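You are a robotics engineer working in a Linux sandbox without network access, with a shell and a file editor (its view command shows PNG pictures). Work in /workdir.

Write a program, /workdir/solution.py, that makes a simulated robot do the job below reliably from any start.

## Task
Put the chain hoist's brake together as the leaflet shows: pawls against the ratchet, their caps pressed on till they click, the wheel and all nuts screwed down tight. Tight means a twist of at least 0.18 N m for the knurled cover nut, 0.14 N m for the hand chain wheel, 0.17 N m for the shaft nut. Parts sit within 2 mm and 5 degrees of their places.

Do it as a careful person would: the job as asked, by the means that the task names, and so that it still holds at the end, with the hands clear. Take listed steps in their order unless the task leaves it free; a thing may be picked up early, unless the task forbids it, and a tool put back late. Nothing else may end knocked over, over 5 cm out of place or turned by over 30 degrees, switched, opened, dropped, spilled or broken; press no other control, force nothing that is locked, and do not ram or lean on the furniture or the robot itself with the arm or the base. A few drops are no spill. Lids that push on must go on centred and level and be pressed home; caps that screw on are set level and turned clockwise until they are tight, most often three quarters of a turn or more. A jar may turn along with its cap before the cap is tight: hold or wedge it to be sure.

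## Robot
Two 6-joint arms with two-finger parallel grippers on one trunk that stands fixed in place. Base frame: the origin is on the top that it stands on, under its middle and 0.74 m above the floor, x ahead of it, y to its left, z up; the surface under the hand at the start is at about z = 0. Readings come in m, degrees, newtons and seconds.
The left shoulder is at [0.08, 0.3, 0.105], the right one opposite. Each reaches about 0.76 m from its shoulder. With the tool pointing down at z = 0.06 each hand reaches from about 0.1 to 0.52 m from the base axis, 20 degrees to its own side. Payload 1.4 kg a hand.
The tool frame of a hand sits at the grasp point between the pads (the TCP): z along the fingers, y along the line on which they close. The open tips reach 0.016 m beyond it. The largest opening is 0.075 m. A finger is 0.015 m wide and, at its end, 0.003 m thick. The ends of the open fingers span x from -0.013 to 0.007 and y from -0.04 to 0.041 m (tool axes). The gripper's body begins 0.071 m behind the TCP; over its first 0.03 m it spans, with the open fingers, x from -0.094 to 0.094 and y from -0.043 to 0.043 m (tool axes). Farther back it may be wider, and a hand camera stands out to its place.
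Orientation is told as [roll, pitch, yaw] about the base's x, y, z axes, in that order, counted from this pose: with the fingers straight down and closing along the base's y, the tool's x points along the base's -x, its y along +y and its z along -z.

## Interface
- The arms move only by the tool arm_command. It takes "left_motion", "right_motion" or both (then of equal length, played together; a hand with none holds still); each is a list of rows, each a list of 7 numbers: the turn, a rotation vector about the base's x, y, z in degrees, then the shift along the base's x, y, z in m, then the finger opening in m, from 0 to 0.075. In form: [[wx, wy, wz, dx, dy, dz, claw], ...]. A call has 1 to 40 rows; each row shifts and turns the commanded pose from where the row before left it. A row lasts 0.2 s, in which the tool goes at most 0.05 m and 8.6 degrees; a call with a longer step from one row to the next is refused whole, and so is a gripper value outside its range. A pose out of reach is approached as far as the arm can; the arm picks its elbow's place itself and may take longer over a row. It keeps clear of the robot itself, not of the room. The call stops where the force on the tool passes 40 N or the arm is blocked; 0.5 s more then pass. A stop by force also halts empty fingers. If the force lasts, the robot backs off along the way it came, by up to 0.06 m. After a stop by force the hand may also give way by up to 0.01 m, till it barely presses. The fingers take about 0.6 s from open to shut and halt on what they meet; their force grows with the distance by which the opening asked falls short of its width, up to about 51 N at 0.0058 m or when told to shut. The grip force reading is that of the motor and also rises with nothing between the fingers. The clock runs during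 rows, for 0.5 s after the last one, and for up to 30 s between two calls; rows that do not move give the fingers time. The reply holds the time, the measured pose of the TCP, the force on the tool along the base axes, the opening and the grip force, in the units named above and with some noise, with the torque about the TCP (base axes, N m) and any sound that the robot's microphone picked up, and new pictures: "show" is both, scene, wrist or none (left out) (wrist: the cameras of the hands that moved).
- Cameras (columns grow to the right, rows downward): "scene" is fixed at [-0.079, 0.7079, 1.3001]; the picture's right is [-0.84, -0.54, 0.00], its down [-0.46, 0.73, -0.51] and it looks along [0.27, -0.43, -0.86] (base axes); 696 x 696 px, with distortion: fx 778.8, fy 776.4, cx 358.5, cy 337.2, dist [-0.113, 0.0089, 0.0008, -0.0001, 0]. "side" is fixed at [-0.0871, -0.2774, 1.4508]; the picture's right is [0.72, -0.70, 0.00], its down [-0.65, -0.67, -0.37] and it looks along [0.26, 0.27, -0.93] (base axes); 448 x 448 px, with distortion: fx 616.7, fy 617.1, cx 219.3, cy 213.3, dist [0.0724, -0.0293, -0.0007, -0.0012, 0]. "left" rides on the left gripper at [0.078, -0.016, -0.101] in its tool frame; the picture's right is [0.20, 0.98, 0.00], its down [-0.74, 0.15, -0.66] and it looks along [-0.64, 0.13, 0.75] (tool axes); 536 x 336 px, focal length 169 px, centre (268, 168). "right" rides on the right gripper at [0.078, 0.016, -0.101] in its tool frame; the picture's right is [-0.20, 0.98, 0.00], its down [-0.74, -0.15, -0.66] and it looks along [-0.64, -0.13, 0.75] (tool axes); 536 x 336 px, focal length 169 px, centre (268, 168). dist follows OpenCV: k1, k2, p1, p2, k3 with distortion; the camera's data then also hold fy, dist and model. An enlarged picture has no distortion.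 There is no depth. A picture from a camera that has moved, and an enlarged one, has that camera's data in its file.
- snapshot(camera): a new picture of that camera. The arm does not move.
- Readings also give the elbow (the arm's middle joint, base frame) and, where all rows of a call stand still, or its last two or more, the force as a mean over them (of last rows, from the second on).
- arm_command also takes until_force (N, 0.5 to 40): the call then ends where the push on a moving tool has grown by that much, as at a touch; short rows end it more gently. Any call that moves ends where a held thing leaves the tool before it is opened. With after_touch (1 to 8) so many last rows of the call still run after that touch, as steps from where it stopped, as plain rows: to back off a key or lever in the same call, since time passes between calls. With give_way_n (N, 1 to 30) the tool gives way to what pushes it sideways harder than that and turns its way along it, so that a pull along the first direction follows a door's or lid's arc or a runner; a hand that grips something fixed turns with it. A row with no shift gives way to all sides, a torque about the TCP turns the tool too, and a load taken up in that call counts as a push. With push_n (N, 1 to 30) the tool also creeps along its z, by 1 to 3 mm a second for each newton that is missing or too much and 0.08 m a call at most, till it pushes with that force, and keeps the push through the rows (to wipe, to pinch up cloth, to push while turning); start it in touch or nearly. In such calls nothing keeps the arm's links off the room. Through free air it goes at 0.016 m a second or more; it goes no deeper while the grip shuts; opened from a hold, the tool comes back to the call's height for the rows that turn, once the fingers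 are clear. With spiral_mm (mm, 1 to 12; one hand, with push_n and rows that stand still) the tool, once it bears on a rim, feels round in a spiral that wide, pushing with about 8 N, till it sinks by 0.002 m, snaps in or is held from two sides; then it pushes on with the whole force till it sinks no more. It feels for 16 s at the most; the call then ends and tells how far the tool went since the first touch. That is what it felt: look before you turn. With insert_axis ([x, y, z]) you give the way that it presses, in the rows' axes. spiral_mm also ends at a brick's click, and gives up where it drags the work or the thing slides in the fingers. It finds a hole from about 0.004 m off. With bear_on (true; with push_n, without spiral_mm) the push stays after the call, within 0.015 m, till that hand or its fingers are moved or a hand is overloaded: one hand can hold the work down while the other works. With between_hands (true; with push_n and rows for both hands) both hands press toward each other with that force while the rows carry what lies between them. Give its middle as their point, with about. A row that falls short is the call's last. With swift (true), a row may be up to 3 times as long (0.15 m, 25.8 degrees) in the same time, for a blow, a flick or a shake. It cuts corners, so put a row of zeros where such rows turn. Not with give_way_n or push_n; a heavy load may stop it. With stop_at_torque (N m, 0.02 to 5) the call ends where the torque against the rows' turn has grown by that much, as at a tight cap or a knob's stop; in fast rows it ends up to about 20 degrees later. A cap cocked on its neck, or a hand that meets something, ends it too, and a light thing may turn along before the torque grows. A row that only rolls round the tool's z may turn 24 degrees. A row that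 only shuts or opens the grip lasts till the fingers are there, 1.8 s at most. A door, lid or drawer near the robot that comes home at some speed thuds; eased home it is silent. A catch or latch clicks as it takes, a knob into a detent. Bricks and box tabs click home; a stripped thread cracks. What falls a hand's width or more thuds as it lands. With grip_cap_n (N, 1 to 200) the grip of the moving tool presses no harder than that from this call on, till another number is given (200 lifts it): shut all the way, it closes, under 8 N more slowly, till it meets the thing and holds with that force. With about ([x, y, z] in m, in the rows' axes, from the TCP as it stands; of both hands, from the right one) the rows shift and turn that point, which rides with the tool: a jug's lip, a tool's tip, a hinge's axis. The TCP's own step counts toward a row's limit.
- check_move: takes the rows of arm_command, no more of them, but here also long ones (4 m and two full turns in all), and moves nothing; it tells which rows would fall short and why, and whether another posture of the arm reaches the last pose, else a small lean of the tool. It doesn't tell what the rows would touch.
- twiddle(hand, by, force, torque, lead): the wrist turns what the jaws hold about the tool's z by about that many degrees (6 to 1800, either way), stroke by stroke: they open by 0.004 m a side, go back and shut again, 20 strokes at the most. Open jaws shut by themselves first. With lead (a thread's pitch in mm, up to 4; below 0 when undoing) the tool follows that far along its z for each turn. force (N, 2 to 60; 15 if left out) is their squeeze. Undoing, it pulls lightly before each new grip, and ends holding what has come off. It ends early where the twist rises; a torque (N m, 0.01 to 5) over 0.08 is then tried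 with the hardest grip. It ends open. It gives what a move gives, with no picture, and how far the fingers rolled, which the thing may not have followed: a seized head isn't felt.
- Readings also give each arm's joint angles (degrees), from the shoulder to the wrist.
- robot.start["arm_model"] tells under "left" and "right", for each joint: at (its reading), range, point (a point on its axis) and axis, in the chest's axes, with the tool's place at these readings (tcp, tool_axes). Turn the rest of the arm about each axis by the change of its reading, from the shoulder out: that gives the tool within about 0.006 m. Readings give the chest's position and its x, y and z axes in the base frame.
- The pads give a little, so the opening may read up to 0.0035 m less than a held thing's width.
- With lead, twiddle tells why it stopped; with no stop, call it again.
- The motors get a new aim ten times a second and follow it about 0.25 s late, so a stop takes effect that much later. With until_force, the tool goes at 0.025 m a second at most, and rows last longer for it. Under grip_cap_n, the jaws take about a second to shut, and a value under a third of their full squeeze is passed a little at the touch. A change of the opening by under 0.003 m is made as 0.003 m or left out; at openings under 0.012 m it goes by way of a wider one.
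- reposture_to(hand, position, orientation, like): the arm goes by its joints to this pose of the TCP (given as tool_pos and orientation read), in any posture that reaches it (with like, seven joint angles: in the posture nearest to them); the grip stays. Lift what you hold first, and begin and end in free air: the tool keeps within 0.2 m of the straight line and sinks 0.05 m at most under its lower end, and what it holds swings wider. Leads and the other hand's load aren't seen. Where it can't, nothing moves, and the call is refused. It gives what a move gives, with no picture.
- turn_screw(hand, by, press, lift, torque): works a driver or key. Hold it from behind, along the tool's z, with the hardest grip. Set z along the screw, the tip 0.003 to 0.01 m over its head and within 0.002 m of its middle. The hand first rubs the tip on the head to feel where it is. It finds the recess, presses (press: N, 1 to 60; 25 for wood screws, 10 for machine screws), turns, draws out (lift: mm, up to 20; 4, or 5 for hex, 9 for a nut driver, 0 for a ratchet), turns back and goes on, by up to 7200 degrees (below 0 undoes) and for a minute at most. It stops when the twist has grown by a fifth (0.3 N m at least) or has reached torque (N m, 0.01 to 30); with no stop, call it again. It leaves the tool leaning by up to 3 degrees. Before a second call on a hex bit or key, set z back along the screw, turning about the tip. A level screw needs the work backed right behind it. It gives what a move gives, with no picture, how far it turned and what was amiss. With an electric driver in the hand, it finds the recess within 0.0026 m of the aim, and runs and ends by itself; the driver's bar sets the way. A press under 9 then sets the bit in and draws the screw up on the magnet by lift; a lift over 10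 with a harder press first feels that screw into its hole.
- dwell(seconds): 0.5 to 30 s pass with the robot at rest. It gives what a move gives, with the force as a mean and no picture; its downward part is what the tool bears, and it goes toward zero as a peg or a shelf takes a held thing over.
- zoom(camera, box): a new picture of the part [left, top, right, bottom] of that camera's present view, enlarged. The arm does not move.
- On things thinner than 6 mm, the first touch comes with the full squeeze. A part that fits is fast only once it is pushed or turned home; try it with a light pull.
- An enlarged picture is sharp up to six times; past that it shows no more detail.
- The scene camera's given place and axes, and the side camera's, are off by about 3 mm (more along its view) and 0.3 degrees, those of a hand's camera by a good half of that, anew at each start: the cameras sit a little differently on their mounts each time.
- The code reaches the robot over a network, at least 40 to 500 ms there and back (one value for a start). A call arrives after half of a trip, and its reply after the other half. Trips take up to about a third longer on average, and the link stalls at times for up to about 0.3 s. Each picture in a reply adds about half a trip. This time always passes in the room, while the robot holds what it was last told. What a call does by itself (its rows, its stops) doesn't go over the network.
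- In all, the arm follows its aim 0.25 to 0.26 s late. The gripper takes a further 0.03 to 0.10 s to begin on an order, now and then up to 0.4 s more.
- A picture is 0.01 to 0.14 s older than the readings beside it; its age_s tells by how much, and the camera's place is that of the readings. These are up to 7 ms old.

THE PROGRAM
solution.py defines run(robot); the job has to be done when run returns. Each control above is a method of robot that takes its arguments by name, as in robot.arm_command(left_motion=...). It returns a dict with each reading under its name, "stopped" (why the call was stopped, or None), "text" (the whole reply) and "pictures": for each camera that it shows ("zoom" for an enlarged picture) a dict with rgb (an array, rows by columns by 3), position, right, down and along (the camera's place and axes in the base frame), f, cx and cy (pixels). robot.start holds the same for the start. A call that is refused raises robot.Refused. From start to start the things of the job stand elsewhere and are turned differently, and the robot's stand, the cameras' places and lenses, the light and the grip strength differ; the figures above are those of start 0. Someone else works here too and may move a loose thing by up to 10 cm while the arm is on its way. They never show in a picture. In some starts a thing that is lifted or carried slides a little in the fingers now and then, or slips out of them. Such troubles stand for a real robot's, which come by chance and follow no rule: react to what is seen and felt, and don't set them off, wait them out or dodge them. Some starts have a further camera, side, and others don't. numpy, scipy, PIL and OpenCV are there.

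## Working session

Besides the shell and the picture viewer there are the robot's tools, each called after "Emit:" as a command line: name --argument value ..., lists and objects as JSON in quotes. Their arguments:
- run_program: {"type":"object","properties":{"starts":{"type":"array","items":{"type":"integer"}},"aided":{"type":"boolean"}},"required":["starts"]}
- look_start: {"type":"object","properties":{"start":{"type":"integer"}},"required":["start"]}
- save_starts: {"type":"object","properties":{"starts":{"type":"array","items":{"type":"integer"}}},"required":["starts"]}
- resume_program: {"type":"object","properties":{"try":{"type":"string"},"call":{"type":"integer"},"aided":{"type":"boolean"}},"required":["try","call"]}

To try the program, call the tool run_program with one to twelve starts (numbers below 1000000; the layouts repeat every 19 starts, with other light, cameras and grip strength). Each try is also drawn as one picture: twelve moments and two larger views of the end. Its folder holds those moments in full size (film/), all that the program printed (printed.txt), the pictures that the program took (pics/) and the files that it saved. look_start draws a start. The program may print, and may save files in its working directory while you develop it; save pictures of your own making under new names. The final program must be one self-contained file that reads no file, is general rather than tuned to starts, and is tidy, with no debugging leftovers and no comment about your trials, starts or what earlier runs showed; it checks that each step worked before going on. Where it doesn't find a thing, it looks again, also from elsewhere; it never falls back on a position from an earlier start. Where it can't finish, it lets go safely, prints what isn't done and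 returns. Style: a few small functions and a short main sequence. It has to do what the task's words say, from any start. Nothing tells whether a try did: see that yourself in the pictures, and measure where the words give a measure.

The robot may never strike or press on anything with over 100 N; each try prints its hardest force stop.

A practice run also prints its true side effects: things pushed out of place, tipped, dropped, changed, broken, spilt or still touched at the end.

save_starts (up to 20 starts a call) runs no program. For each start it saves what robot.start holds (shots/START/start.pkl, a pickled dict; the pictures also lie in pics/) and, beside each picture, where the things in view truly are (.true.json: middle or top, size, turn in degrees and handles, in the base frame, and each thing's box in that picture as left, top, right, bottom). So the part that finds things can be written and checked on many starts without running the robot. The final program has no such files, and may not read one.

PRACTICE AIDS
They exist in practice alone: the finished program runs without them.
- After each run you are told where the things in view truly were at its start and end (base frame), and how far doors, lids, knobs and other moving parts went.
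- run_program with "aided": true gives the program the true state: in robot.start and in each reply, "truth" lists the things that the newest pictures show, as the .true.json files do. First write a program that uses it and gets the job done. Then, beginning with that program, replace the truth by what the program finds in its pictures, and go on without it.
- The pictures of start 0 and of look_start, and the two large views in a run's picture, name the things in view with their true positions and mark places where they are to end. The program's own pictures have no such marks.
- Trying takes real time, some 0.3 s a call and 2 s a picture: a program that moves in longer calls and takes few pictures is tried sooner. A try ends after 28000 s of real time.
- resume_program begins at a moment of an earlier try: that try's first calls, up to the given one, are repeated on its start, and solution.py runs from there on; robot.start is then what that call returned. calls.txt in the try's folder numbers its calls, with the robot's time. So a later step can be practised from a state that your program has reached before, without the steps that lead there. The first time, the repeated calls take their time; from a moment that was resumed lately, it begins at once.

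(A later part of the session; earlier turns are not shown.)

```bash
cd /workdir; ls; wc -l src/*.py dev/*.py; cat src/a_geom.py src/b_models.py
```

```text
dev
mont.py
pics
runs
shots
solution.py
src
start0
tr.py
   123 src/a_geom.py
   180 src/b_models.py
   182 src/c_vision.py
   183 src/d_arm.py
   169 src/e_plan.py
   110 src/f_bench.py
    58 src/g_skills.py
    34 dev/ba.py
    41 dev/ba2.py
     2 dev/build.py
    72 dev/cal.py
  1005 dev/core.py
    83 dev/dbg.py
    84 dev/exp.py
    26 dev/h19.py
    57 dev/kin.py
    24 dev/kin0.py
     9 dev/m.py
    14 dev/t1.py
    68 dev/t10.py
    18 dev/t11.py
    23 dev/t12.py
     9 dev/t13.py
     9 dev/t14.py
    20 dev/t2.py
    22 dev/t3.py
    24 dev/t4.py
    18 dev/t5.py
    30 dev/t6.py
    10 dev/t7.py
    26 dev/t8.py
    53 dev/t9.py
    44 dev/util.py
   172 dev/vis.py
  3002 total
"""Assembles the brake of a chain hoist. Lengths are in mm, angles in degrees, poses are 4x4 matrices.

Every part is known by a small solid model whose edges are fitted to the pictures. The fixed hoist serves as
the gauge against which each arm's readings are corrected.
"""
import itertools
from dataclasses import dataclass, field

import cv2
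import numpy as np
from scipy.spatial import ConvexHull
from scipy.spatial.transform import Rotation

inv = np.linalg.inv
norm = np.linalg.norm
random = np.random.default_rng(0)


class Trouble(Exception):
    """A step that did not work."""


# ---------------------------------------------------------------- poses

def shift(x=0.0, y=0.0, z=0.0):
    pose = np.tile(np.eye(4), np.broadcast(x, y, z).shape + (1, 1))
    pose[..., 0, 3], pose[..., 1, 3], pose[..., 2, 3] = x, y, z
    return pose


def turn(axis, angle):
    i, j = {"x": (1, 2), "y": (2, 0), "z": (0, 1)}[axis]
    pose = np.tile(np.eye(4), np.shape(angle) + (1, 1))
    pose[..., i, i] = pose[..., j, j] = np.cos(np.radians(angle))
    pose[..., j, i] = np.sin(np.radians(angle))
    pose[..., i, j] = -pose[..., j, i]
    return pose


def twist(step):
    """The pose for a rotation vector followed by a shift."""
    step = np.asarray(step, float)
    pose = shift(*step.T[3:])
    pose[..., :3, :3] = Rotation.from_rotvec(step[..., :3], degrees=True).as_matrix()
    return pose


def untwist(pose):
    return np.concatenate([Rotation.from_matrix(pose[..., :3, :3]).as_rotvec(degrees=True), pose[..., :3, 3]], -1)


def apply(pose, points):
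    if pose.ndim == 2:
        return points @ pose[:3, :3].T + pose[:3, 3]
    return points @ pose[..., :3, :3].swapaxes(-1, -2) + pose[..., None, :3, 3]


def difference(start, end):
    """The turn and the shift from one pose to another, in the base's axes."""
    return np.concatenate([untwist(end @ inv(start))[..., :3], end[..., :3, 3] - start[..., :3, 3]], -1)


def moved(pose, step):
    return shift(*(pose[:3, 3] + step[3:])) @ twist([*step[:3], 0, 0, 0]) @ shift(*-pose[:3, 3]) @ pose


def yaw_of(pose):
    return np.degrees(np.arctan2(pose[1, 0], pose[0, 0]))


def lean_of(pose):
    return np.degrees(np.arccos(np.clip(pose[2, 2], -1, 1)))


def levelled(pose):
    return shift(*pose[:3, 3]) @ turn("z", yaw_of(pose))


def wrapped(angle, period=360):
    return (angle + period / 2) % period - period / 2


# ---------------------------------------------------------------- kinematics

DOWN = np.diag([-1.0, 1, -1, 1])
LOWEST = np.array([-140, -88, 2, -88, -88, -118])
HIGHEST = np.array([140, 118, 175, 88, 88, 118])
UPPER_ARM, FOREARM, WRIST, HAND = 264, (245, 60), 74, (-44, 0, -166.3)


def chain(joints):
    """Frames of shoulder, elbow, wrist, hand and tool, counted from the arm's foot."""
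    swing, lift, bend, pitch, lean, roll = np.moveaxis(joints, -1, 0)
    shoulder = shift(z=105) @ turn("z", swing) @ shift(20) @ turn("y", lift)
    elbow = shoulder @ shift(z=UPPER_ARM) @ turn("y", bend - 90)
    wrist = elbow @ shift(FOREARM[0], 0, FOREARM[1]) @ turn("y", pitch - 90)
    hand = wrist @ shift(z=-WRIST) @ turn("x", lean) @ turn("z", roll)
    return shoulder, elbow, wrist, hand, hand @ shift(*HAND) @ DOWN


def solve(tool):
    """Joint angles for tool poses counted from the arm's foot, nan where they are too far."""
    hand = tool @ DOWN @ shift(*-np.array(HAND))
    x, y, z = np.moveaxis(hand[..., :3, 3], -1, 0)
    swing = np.arctan2(y, x)
    rest = turn("z", -np.degrees(swing)) @ hand
    tip = np.arctan2(rest[..., 0, 2], rest[..., 2, 2])
    lean = -np.arcsin(rest[..., 1, 2].clip(-1, 1))
    roll = np.arctan2(rest[..., 1, 0], rest[..., 1, 1])
    out, up = np.hypot(x, y) - 20 + WRIST * np.sin(tip), z - 105 + WRIST * np.cos(tip)
    fore = np.hypot(*FOREARM)
    cosine = (out ** 2 + up ** 2 - UPPER_ARM ** 2 - fore ** 2) / (2 * UPPER_ARM * fore)
    knee = np.arccos(np.where(np.abs(cosine) <= 1, cosine, np.nan))
    lift = np.arctan2(out, up) - np.arctan2(fore * np.sin(knee), UPPER_ARM + fore * np.cos(knee))
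    bend = knee + np.arctan2(FOREARM[1], FOREARM[0])
    return np.degrees(np.stack([swing, lift, bend, np.pi + tip - lift - bend, lean, roll], -1))


def leeway(joints):
    """How far the joints are from their limits."""
    return np.nan_to_num(np.minimum(joints - LOWEST, HIGHEST - joints).min(-1), nan=-90)


# ---------------------------------------------------------------- models

def circle(radius, x=0, y=0, corners=40, phase=0):
    angle = np.radians(phase + np.arange(corners) * 360 / corners)
    return np.c_[x + radius * np.cos(angle), y + radius * np.sin(angle)]


def rectangle(half_x, half_y, x=0, y=0):
    return np.array([(half_x, -half_y), (half_x, half_y), (-half_x, half_y), (-half_x, -half_y)]) + [x, y]


def hull(*outlines):
    points = np.vstack(outlines)
    return points[ConvexHull(points).vertices]


class Prism:
    """An upright solid with an anticlockwise outline. A clockwise outline is the rim of a hole."""

    def __init__(self, corners, bottom, top, rims=("bottom", "top"), opaque=True):
        self.corners, self.bottom, self.top, self.rims = np.array(corners, float), bottom, top, rims
        sides = np.roll(self.corners, -1, 0) - self.corners
        lengths = norm(sides, axis=1)
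        self.along = sides / lengths[:, None]
        self.normals = self.along[:, ::-1] * [1, -1]
        self.hole = (self.corners * self.normals).sum(1) @ lengths < 0
        self.opaque = opaque and not self.hole
        self.sharp = (self.along * np.roll(self.along, 1, 0)).sum(1) < 0.7
        counts = np.maximum(1, np.round(lengths / 2)).astype(int)
        self.side = np.repeat(np.arange(len(counts)), counts)
        fractions = np.concatenate([(np.arange(n) + 0.5) / n for n in counts])
        self.rim = self.corners[self.side] + sides[self.side] * fractions[:, None]
        self.levels = np.linspace(bottom, top, 2 * max(1, int((top - bottom) / 1.5)) + 1)[1::2]
        walls = ConvexHull(self.corners[::1 if self.sharp.any() or len(counts) < 20 else 2]).equations
        self.planes = np.vstack([np.insert(walls, 2, 0, 1), [0, 0, 1, -top], [0, 0, -1, bottom]])
        self.middle = self.corners.mean(0)
        radii = norm(self.corners - self.middle, axis=1)
        self.radius, self.round = radii.max(), len(radii) >= 12 and np.ptp(radii) < 4

    def edges(self, eye):
        """Points and directions of the edges that face the eye."""
        front = ((eye[:2] - self.corners) * self.normals).sum(1) > 0
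        points, along = [np.zeros((0, 3))], [np.zeros((0, 3))]
        for rim, level, open_to_eye in (("top", self.top, eye[2] > self.top),
                                        ("bottom", self.bottom, eye[2] < self.bottom)):
            if rim in self.rims:
                seen = front[self.side] | open_to_eye
                points.append(np.insert(self.rim[seen], 2, level, 1))
                along.append(np.insert(self.along[self.side][seen], 2, 0, 1))
        if not self.hole and self.top - self.bottom > 1:
            for corner in self.corners[(front != np.roll(front, 1)) | (self.sharp & front)]:
                points.append(np.c_[np.tile(corner, (len(self.levels), 1)), self.levels])
                along.append(np.tile([0.0, 0, 1], (len(self.levels), 1)))
        return np.vstack(points), np.vstack(along)

    def distance(self, points):
        """How far points are from this solid and all that is under it."""
        if self.round:
            beside = norm(points[:, :2] - self.middle, axis=1) - self.radius
        else:
            beside = (points @ self.planes[:-2, :3].T + self.planes[:-2, 3]).max(1)
        above = points[:, 2] - self.top
        return np.hypot(beside.clip(0), above.clip(0)) + np.maximum(beside, above).clip(None, 0)

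    def placed(self, pose):
        """This solid after a shift and a turn about the vertical."""
        corners = apply(pose, np.insert(self.corners, 2, 0, 1))[:, :2]
        return Prism(corners, self.bottom + pose[2, 3], self.top + pose[2, 3], self.rims, self.opaque)


class Wire:
    """A line of edges that is always in view."""
    opaque = False

    def __init__(self, corners, counts):
        corners = np.array(corners, float)
        sides = np.diff(corners, axis=0)
        self.points = np.vstack([np.linspace(a, b, 2 * n + 1)[1::2] for a, b, n in zip(corners, corners[1:], counts)])
        self.along = np.repeat(sides / norm(sides, axis=1)[:, None], counts, 0)

    def edges(self, eye):
        return self.points, self.along


def finger_outlines(width):
    corners = [(6.3, 18.5, -40), (5.7, 7.57, -12.3), (5.7, 2.8, 14.55), (5.7, -0.1, 14.55), (-6.2, -0.1, 14.25),
               (-31.1, 0.4, -15)]
    return [Wire([(x, s * (width / 2 + y), z) for x, y, z in corners], [14, 20, 8, 8, 20]) for s in (1, -1)]


def rod(radius, bottom, top, x=0, y=0, **options):
    return Prism(circle(radius, x, y), bottom, top, **options)


def bore(radius, top, x=0, y=0):
    return Prism(circle(radius, x, y)[::-1], top - 1, top, rims=["top"])


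def ring(radius, height, hole):
    return [rod(radius, 0, height), bore(hole, height)]


PLATE = 85
STUD, POST = 47, 70


def hoist_model():
    model = [Prism(hull(circle(64, corners=48), circle(16, 0, POST, 24), circle(16, 0, -POST, 24)), -5, 0),
             rod(7, 0, 30, rims=["bottom"]), rod(6.5, 30, 59, rims=["top"]), rod(5, 59, 71.5)]
    for s in (1, -1):
        model += [rod(7, 0, 76, y=s * POST), rod(4, 76, 86.6, y=s * POST), rod(2.5, 0, 13.3, s * 44.56, s * 24.97),
                  rod(7, 0, 8, s * STUD), rod(4, 8, 16.7, s * STUD), rod(3, 16.7, 23, s * STUD)]
    return [solid.placed(shift(z=PLATE)) for solid in model]


def pawl_model():
    angle = np.radians(np.linspace(55.5, 317, 30))
    return [Prism([*8.8 * np.c_[np.cos(angle), np.sin(angle)], (20.4, 6.9), (23, 25.4)], 0, 8), bore(4.3, 8)]


def ratchet_model():
    teeth = np.stack([circle(29.4, corners=24), circle(26.5, corners=24, phase=0.5)], 1).reshape(-1, 2)
    return [Prism(teeth, 0, 6), bore(16, 6)]


def hexagon(flats, bottom, top):
    return Prism(circle(flats / np.sqrt(3), corners=6, phase=30), bottom, top)


@dataclass(eq=False)
class Kind:
    """What a part looks like and how it is held: by faces so far apart, about a level, with the tips so high."""
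    name: str
    model: list
    width: float
    level: float
    tips: float
    yaws: np.ndarray = field(default_factory=lambda: np.arange(0, 360, 10))
    period: float = 0

    @property
    def height(self):
        return max(solid.top for solid in self.model)

    @property
    def radius(self):
        return max(norm(solid.corners, axis=1).max() for solid in self.model)


FLATS = np.arange(30, 360, 60)
HOIST = hoist_model()
HOIST_BOARD = [Prism(rectangle(95, 105), 0, 20), Prism(rectangle(60, 35, 115), 0, 62)]
REST = [Prism(rectangle(125, 85), 0, 12), Prism(rectangle(115, 11, y=45), 12, 21),
        Prism(rectangle(115, 6, y=-45), 12, 21)]
HUB = Kind("brake hub", [rod(26, 0, 6), rod(11, 6, 16.2), bore(7.2, 17.8)], 22, 12, 7.5)
DISC = Kind("friction disc", ring(26, 3, 11.4), 52, 1.5, -1.5)
BUSH = Kind("bronze bush", ring(14.9, 6, 11.25), 29.8, 3.5, 0.5)
RATCHET = Kind("ratchet ring", ratchet_model(), 58.5, 3.5, 0.5)
PAWL = Kind("pawl", pawl_model(), 17.6, 5, 1, np.array([43, 30, 17, 223, 210, 197]), 360)
CAP = Kind("pawl cap", [rod(7.45, 0, 10.5, rims=["bottom"]), rod(6.2, 11.9, 12, rims=["top"])], 14.9, 7, 2)
WHEEL = Kind("hand chain wheel", [hexagon(29.8, 25, 39), bore(6.95, 39), Prism(circle(53, corners=12), 22, 25),
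                                  Prism(circle(53, corners=12), 11, 14)], 30, 34, 29, FLATS + 60)
WASHER = Kind("check washer", ring(13, 4, 5.2), 26, 2.2, 0)
SHAFT_NUT = Kind("shaft nut", [hexagon(24, 0, 11), bore(5.25, 11)], 24, 6.5, 1.5, FLATS)
GUARD = Kind("wheel guard", [Prism(rectangle(88, 27), 14.8, 16.8), Prism(rectangle(60, 27), 0, 14.8, ["bottom"]),
                             bore(4.55, 16.8, POST), bore(4.55, 16.8, -POST)], 54, 11, 4, np.array([0, 180]), 180)
COVER_NUT = Kind("knurled cover nut", [rod(13.4, 1, 13), bore(4.25, 13)], 26.8, 8, 2.5)


@dataclass(eq=False)
class Part:
    """A part, where it was last seen, and where and how far over a pin it goes, in the hoist's frame."""
    kind: Kind
    pose: np.ndarray
    fitted: bool = False

    def solids(self):
        return [solid.placed(self.pose) for solid in self.kind.model if solid.opaque]
```

```bash
cd /workdir; cat src/c_vision.py src/d_arm.py
```

```text
# ---------------------------------------------------------------- fitting models to pictures

class View:
    """A picture, the pose of its camera, and the solids that may stand in its way."""

    def __init__(self, picture, pose=None, screens=()):
        self.lens = np.array([[picture["f"], 0, picture["cx"]],
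                              [0, picture.get("fy", picture["f"]), picture["cy"]], [0, 0, 1]])
        self.rgb = picture["rgb"]
        if "dist" in picture:
            self.rgb = cv2.undistort(self.rgb, self.lens, np.array(picture["dist"]))
        self.pose = camera_pose(picture) if pose is None else pose
        self.screens = list(screens)
        self.image = cv2.GaussianBlur(self.rgb.astype(np.float32), (0, 0), 0.7)
        self.size = np.array(self.rgb.shape[1::-1])
        self.fields = {}

    def pixels(self, points):
        seen = apply(inv(self.pose), points)
        return seen[..., :2] / seen[..., 2:].clip(1) * self.lens.diagonal()[:2] + self.lens[:2, 2] - 0.5

    def shows(self, pixels):
        return ((pixels > 2) & (pixels < self.size - 3)).all(-1)

    def scale(self, pose):
        """Pixels per mm at a pose."""
        return self.lens[0, 0] / max((inv(self.pose) @ pose)[2, 3], 30)

    def edge_field(self, blur):
        """Edge strength times the doubled direction of the gradient."""
        blur = round(max(blur, 0.5), 1)
        if blur not in self.fields:
            image = np.log(self.image + 25)
            gx, gy = (cv2.Sobel(image, cv2.CV_32F, i, 1 - i, scale=1 / 8) for i in (1, 0))
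            xx, yy, xy = (gx * gx).sum(2), (gy * gy).sum(2), (gx * gy).sum(2)
            doubled = np.dstack([xx - yy, 2 * xy]) / (xx + yy + 0.05 ** 2)[..., None]
            self.fields[blur] = cv2.GaussianBlur(doubled, (0, 0), blur)
        return self.fields[blur]


def camera_pose(picture):
    pose = shift(*1000 * np.array(picture["position"]))
    axes = np.column_stack([picture["right"], picture["down"], picture["along"]])
    pose[:3, :3] = Rotation.from_matrix(axes).as_matrix()
    return pose


def sample(image, pixels):
    return cv2.remap(image, pixels.astype(np.float32), None, cv2.INTER_LINEAR)


def hidden(points, eye, planes):
    """Which points a convex solid, given by its planes, hides from the eye."""
    near, far = points @ planes[:, :3].T + planes[:, 3], planes[:, :3] @ eye + planes[:, 3]
    crossing = near / np.where(near == far, 1e-9, near - far)
    enter = np.where(near > 0, np.where(far > 0, np.inf, crossing), 0).max(1)
    leave = np.where((near <= 0) & (far > 0), crossing, 1).min(1)
    return enter < leave


def unscreened(points, view):
    seen = np.ones(len(points), bool)
    for planes in view.screens:
        seen &= ~hidden(points, view.pose[:3, 3], planes)
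    return seen


def outline(model, pose, view):
    """Points on the edges of a model that the view can see, and their directions, in the model's frame."""
    eye = apply(inv(pose), view.pose[:3, 3])
    edges = [solid.edges(eye) for solid in model]
    points, along = (np.vstack(column) for column in zip(*edges))
    owner = np.repeat(np.arange(len(model)), [len(e[0]) for e in edges])
    seen = unscreened(apply(pose, points), view)
    for i, solid in enumerate(model):
        if solid.opaque:
            seen &= (owner == i) | ~hidden(points, eye, solid.planes + [0, 0, 0, 0.3])
    return points[seen], along[seen]


def projected(view, poses, points, along):
    """Pixels of edge points, the edges' directions there, and pixels per mm along them."""
    pixels = view.pixels(apply(poses, points))
    direction = (view.pixels(apply(poses, points + 0.1 * along)) - pixels) * 10
    length = norm(direction, axis=-1, keepdims=True) + 1e-9
    return pixels, direction / length, length[..., 0]


def edges_across(view, pixels, direction, reach):
    """Offsets and weights of the strongest picture edges on a line across each model edge."""
    step = max(0.5, reach / 24)
    offsets = np.arange(-int(reach / step) - 2, int(reach / step) + 3) * step
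    line = pixels[:, None] + (direction[:, ::-1] * [1, -1])[:, None] * offsets[:, None]
    profile = sum(sample(view.image, line + k * direction[:, None]) for k in (-1.5, 0, 1.5)) / 3
    slope = np.gradient(profile, offsets, axis=1)
    steep, contrast = norm(slope, axis=2), norm(slope / (profile + 25), axis=2)[:, 1:-1]
    left, middle, right = steep[:, :-2], steep[:, 1:-1], steep[:, 2:]
    at = offsets[1:-1] + step * np.clip(0.5 * (left - right) / np.minimum(left - 2 * middle + right, -1e-9), -.5, .5)
    weight = ((middle >= left) & (middle > right)) * contrast ** 2 / (contrast ** 2 + 0.04 ** 2)
    weight *= np.sqrt(contrast / contrast.max(1, keepdims=True).clip(1e-6))
    best = np.argsort(-weight, 1)[:, :4]
    return np.take_along_axis(at, best, 1), np.take_along_axis(weight, best, 1)


def edge_equations(model, pose, view, tolerance):
    points, along = outline(model, pose, view)
    pixels, direction, length = projected(view, pose, points, along)
    inside = view.shows(pixels)
    if inside.sum() < 5:
        return None
    points, pixels, direction = points[inside], pixels[inside], direction[inside]
    to_camera = inv(view.pose) @ pose
    seen = apply(to_camera, points)
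    zoom = view.lens[0, 0] / seen[:, 2]
    spread = max(0.6, tolerance * np.median(zoom))
    at, weight = edges_across(view, pixels, direction, 3 * spread + 1)
    normal = direction[:, ::-1] * [1, -1]
    pull = np.c_[normal, -(normal * seen[:, :2]).sum(1) / seen[:, 2]] * zoom[:, None] @ to_camera[:3, :3] / spread
    return np.c_[np.radians(np.cross(points, pull)), pull], at / spread, weight, np.minimum(1, length[inside] / zoom)


@dataclass
class Fit:
    pose: np.ndarray
    score: float = 0.0
    certainty: np.ndarray = None


def fit(model, views, guess, spread, tolerances=(1.5, 1, 0.6, 0.4, 0.25), start=None):
    """Pulls a model's edges onto the pictures' edges. The spread is that of the guess, in the model's frame."""
    found = Fit(guess if start is None else start)
    prior = np.diag(1 / np.square(spread))
    for tolerance in tolerances:
        equations = [e for e in (edge_equations(model, found.pose, v, tolerance) for v in views) if e]
        if not equations:
            return Fit(found.pose)
        slopes, at, weight, length = (np.concatenate(column) for column in zip(*equations))
        back, step = prior @ untwist(inv(guess) @ found.pose), np.zeros(6)
        for _ in range(10):
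            match = weight * np.exp(-0.5 * (at - (slopes @ step)[:, None]) ** 2)
            total = match.sum(1)
            trust = length * total / (total + 0.3) / 4
            certainty = slopes.T @ (slopes * trust[:, None])
            step = np.linalg.solve(prior + certainty, slopes.T @ (trust * (match * at).sum(1) / (total + 1e-9)) - back)
        found = Fit(found.pose @ twist(step), match.max(1) @ length / (length.sum() + 3), certainty)
    return found


def likeness(model, view, poses, blur):
    """A quick score of how well the model's outline lies on edges, for many similar poses."""
    points, along = outline(model, poses[0], view)
    if len(points) < 5:
        return np.zeros(len(poses))
    every = max(1, len(points) // 150)
    pixels, direction, _ = projected(view, poses, points[::every], along[::every])
    edge, (dx, dy) = sample(view.edge_field(blur), pixels), np.moveaxis(direction, -1, 0)
    return -(edge[..., 0] * (dx * dx - dy * dy) + edge[..., 1] * 2 * dx * dy).mean(1)


def search(model, view, guess, spread, pivot=None, count=1500):
    """The few most promising poses around a guess. They are spread about the pivot, or the guess itself."""
    pivot = guess if pivot is None else pivot
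    steps = random.normal(size=(count, 6)) * spread
    steps[0] = 0
    blur = np.clip(0.25 * max(spread[3:]) * view.scale(guess), 1.5, 12)
    for narrowing in (0.3, 0.12, 0.05):
        poses = pivot @ twist(steps) @ inv(pivot) @ guess
        best = np.argsort(-likeness(model, view, poses, blur))[:30]
        steps = np.repeat(steps[best], count // 30, 0)
        steps += random.normal(size=steps.shape) * spread * narrowing
        blur = max(1.2, 0.55 * blur)
    return poses[best[:12:3]]


def best_fit(model, views, guess, spread, pivot=None, count=1500):
    """Searches in the last view, and fits to all."""
    spread = np.asarray(spread, float)
    loose = spread if pivot is None else [5, 5, 5, 30, 30, 30]
    starts = [guess, *search(model, views[-1], guess, spread, pivot, count)]
    return max((fit(model, views, guess, loose, start=start) for start in starts), key=lambda f: f.score)


# ---------------------------------------------------------------- one arm

OPEN = 75
STIFFNESS = 3
TIP = np.array([7, 0, 16])
FINGER = np.array([(6, 15, 3), (-6, 15, 3), (6, -12, 7.6), (-29, -12, 5),
                   (7, -62, 27), (-72, -62, 20), (7, -82, 27), (-72, -82, 20)])


def hand_solids(width):
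    """Corners of the two fingers and of their rail, in the tool's frame."""
    fingers = [[(x, s * (width / 2 + y), z) for x, z, thickness in FINGER for y in (0, thickness)] for s in (1, -1)]
    rail = list(itertools.product((-96, 10), (-46, 46), (-63, -100)))
    return [np.array(corners, float) for corners in (*fingers, rail)]


class Arm:
    """Takes and gives true poses. The errors of joints, foot, camera mount and sag are learnt from pictures."""

    def __init__(self, robot, side):
        self.robot, self.side = robot, side
        self.outward = 1 if side == "left" else -1
        self.foot = shift(60, 300 * self.outward)
        self.errors = np.r_[np.zeros(6), 0, -0.8, 0, 0, 0, -1.5, np.zeros(6), 0.25, 0.3, 0]
        self.doubt = np.diag(np.square([1, .7, .7, 4, 3, 4, .4, .4, .1, 15, 10, 3,
                                        .2, .2, .2, 1.5, 1.5, 1.5, .4, .4, .3]))
        self.note(robot.start)
        self.command, self.opening = self.reading, OPEN
        self.picture = robot.start["pictures"][side]
        self.mount = inv(self.reading) @ camera_pose(self.picture)

    @property
    def neighbour(self):
        """The room that the other arm takes up when it is parked."""
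        return Prism(rectangle(55, 190, 65, -500 * self.outward), 0, 420)

    def note(self, reply):
        rotation = Rotation.from_euler("xyz", reply[self.side + "_orientation"], degrees=True).as_rotvec(degrees=True)
        self.reading = twist([*rotation, *1000 * np.array(reply[self.side + "_tool_pos"])]) @ DOWN
        self.motors = solve(inv(self.foot) @ self.reading)
        self.width = 1000 * reply[self.side + "_width"]
        self.reply = reply

    @staticmethod
    def slack(joints, errors):
        """By how much the joints stand off their readings."""
        upper, fore, hand = np.radians(np.moveaxis(np.cumsum(joints[..., 1:4], -1), -1, 0))
        at_wrist = np.sin(hand)
        at_elbow = np.sin(fore) + 0.3 * at_wrist
        loads = np.stack([at_elbow + 1.2 * np.sin(upper), at_elbow, at_wrist], -1)
        return errors[:6] + np.insert(loads * errors[18:], [0, 3, 3], 0, -1)

    def frames(self, motors, errors=None):
        errors = self.errors if errors is None else errors
        foot = self.foot @ twist(errors[6:12])
        return [foot @ frame for frame in chain(motors + self.slack(motors, errors))]

    def motors_for(self, tool):
        joints = solve(inv(self.foot @ twist(self.errors[6:12])) @ tool)
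        return joints - self.slack(joints - self.slack(joints, self.errors), self.errors)

    @property
    def tool(self):
        return self.frames(self.motors)[-1]

    def camera(self, errors=None):
        errors = self.errors if errors is None else errors
        return self.frames(self.motors, errors)[-1] @ twist(errors[12:18]) @ self.mount

    def learn(self, view, found, truth, spread):
        """Corrects the errors from the sighting of a thing whose pose is known to within the spread."""
        seen, errors = inv(view.pose) @ found.pose, self.errors
        self.doubt[9:12, 9:12] += 0.3 ** 2 * np.eye(3)
        noise = inv(found.certainty + 1e-4 * np.eye(6)) + np.diag(np.square(spread))
        for _ in range(3):
            trials = errors + np.vstack([np.zeros(len(errors)), 0.01 * np.eye(len(errors))])
            misses = np.array([untwist(inv(self.camera(trial) @ seen) @ truth) for trial in trials])
            slopes = (misses[1:] - misses[0]).T / 0.01
            gain = self.doubt @ slopes.T @ inv(slopes @ self.doubt @ slopes.T + noise)
            errors = self.errors - gain @ (misses[0] + slopes @ (self.errors - errors))
        self.errors, self.doubt = errors, self.doubt - gain @ slopes @ self.doubt

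    def find_fingers(self):
        """Corrects the camera's mount from where it sees the fingertips."""
        view = self.look(apply(self.tool, np.array([0, 0, 3.0])), 38)
        view.screens = []
        found = best_fit(finger_outlines(self.width), [view], self.tool, [.15, .15, .15, 2, 2, 2])
        if found.score > 0.5:
            self.mount = inv(found.pose) @ self.tool @ self.mount
            self.doubt[15:18, 15:18] = 0.3 ** 2 * np.eye(3)
        return found.score > 0.5

    def screens(self):
        return [ConvexHull(apply(self.tool, corners)).equations - [0, 0, 0, 1.5] for corners in hand_solids(self.width)]

    def look(self, point, radius):
        """An enlarged picture of what lies around a point."""
        picture = enlarge(self.robot, self.side, View(self.picture, self.camera()), point, radius)
        return View(picture, self.camera(), self.screens())

    def aim(self):
        """The true pose that the present command stands for."""
        return self.frames(solve(inv(self.foot) @ self.command))[-1]

    def can_reach(self, poses, margin=1):
        return leeway(self.motors_for(poses)) > margin

    def is_allowed(self, pose):
        step = difference(self.command, self.foot @ chain(self.motors_for(pose))[-1]) / 6
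        reply = self.robot.check_move(**{self.side + "_motion": [[*step[:3], *step[3:] / 1000, 0.03]] * 6})
        return "no clear posture" not in reply["text"]

    def run(self, path, pace=35, swing=7.5, opening=None, **options):
        """Moves along a path of joint readings, by at most pace mm and swing degrees a row."""
        path = np.vstack([solve(inv(self.foot) @ self.command), path])
        tools = chain(path)[-1]
        steps = difference(tools[:-1], tools[1:])
        time = np.cumsum([0, *np.maximum(norm(steps[:, :3], axis=1) / swing, norm(steps[:, 3:], axis=1) / pace)])
        ticks = np.linspace(0, time[-1], int(time[-1]) + 2)
        tools = self.foot @ chain(np.column_stack([np.interp(ticks, time, joint) for joint in path.T]))[-1]
        self.command = tools[-1]
        return self.play(difference(tools[:-1], tools[1:]), opening, **options)

    def play(self, steps, opening=None, **options):
        """Sends rows of turns and shifts, and tells whether they ran to their end."""
        self.opening = self.opening if opening is None else float(np.clip(opening, 0, OPEN))
        rows = [[*step[:3], *step[3:] / 1000, self.opening / 1000] for step in steps]
        for first in range(0, len(rows), 40):
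            self.note(self.robot.arm_command(**{self.side + "_motion": rows[first:first + 40]}, **options))
            if self.reply["stopped"]:
                self.command = self.reading
                return False
        return True

    def follow(self, poses, **options):
        motors = self.motors_for(poses)
        if leeway(motors).min() < -1.5:
            raise Trouble(f"the {self.side} arm cannot reach there")
        return self.run(motors, **options)

    def move(self, pose, **options):
        """Moves the tool along a straight line."""
        start = self.aim()
        step = difference(start, pose)
        return self.follow(np.array([moved(start, step * t) for t in np.linspace(0, 1, 9)[1:]]), **options)

    def highest(self, pose, rise):
        """The pose raised by as much of the rise as the arm can manage."""
        poses = shift(z=np.linspace(0, rise, 21)) @ pose
        return poses[max(0, np.argmin([*self.can_reach(poses), False]) - 1)]

    def jaws(self, opening, **options):
        self.play(np.zeros((1, 6)), opening, **options)

    def feel(self, width, force):
        """Bears down and feels round for a hole."""
        self.play(np.zeros((3, 6)), push_n=force, spiral_mm=width, insert_axis=[0, 0, -1])
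        self.command = shift(z=0 if self.reply["stopped"] else -force / STIFFNESS) @ self.reading

    def trim(self, pose, gain=0.8, height=True):
        """Makes the next move take up the error that is left against a pose."""
        self.command = moved(self.command, -gain * difference(self.tool, pose) * [1, 1, 1, 1, 1, height])

    def settle(self, pose, within=0.5, height=1.0, tries=5):
        for _ in range(tries):
            error = difference(self.tool, pose)
            if norm(error[3:5]) < within and abs(error[5]) < height and norm(error[:3]) < 1:
                break
            self.trim(pose)
            self.move(pose)


def enlarge(robot, camera, whole, point, radius, distortion=(0, 0)):
    """Zooms in on a point, given the camera's whole view."""
    at = shift(*point[:3])
    offset = (whole.pixels(at[:3, 3]) - whole.lens[:2, 2]) / whole.lens.diagonal()[:2]
    offset *= 1 + distortion[0] * (offset @ offset) + distortion[1] * (offset @ offset) ** 2
    half = whole.size / 2 * np.clip(2 * radius * whole.scale(at) / whole.size[1], 1 / 6, 1)
    middle = np.clip(offset * whole.lens.diagonal()[:2] + whole.lens[:2, 2], half, whole.size - half)
    box = [int(round(side)) for side in (*middle - half, *middle + half)]
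    return robot.zoom(camera=camera, box=box)["pictures"]["zoom"]
```

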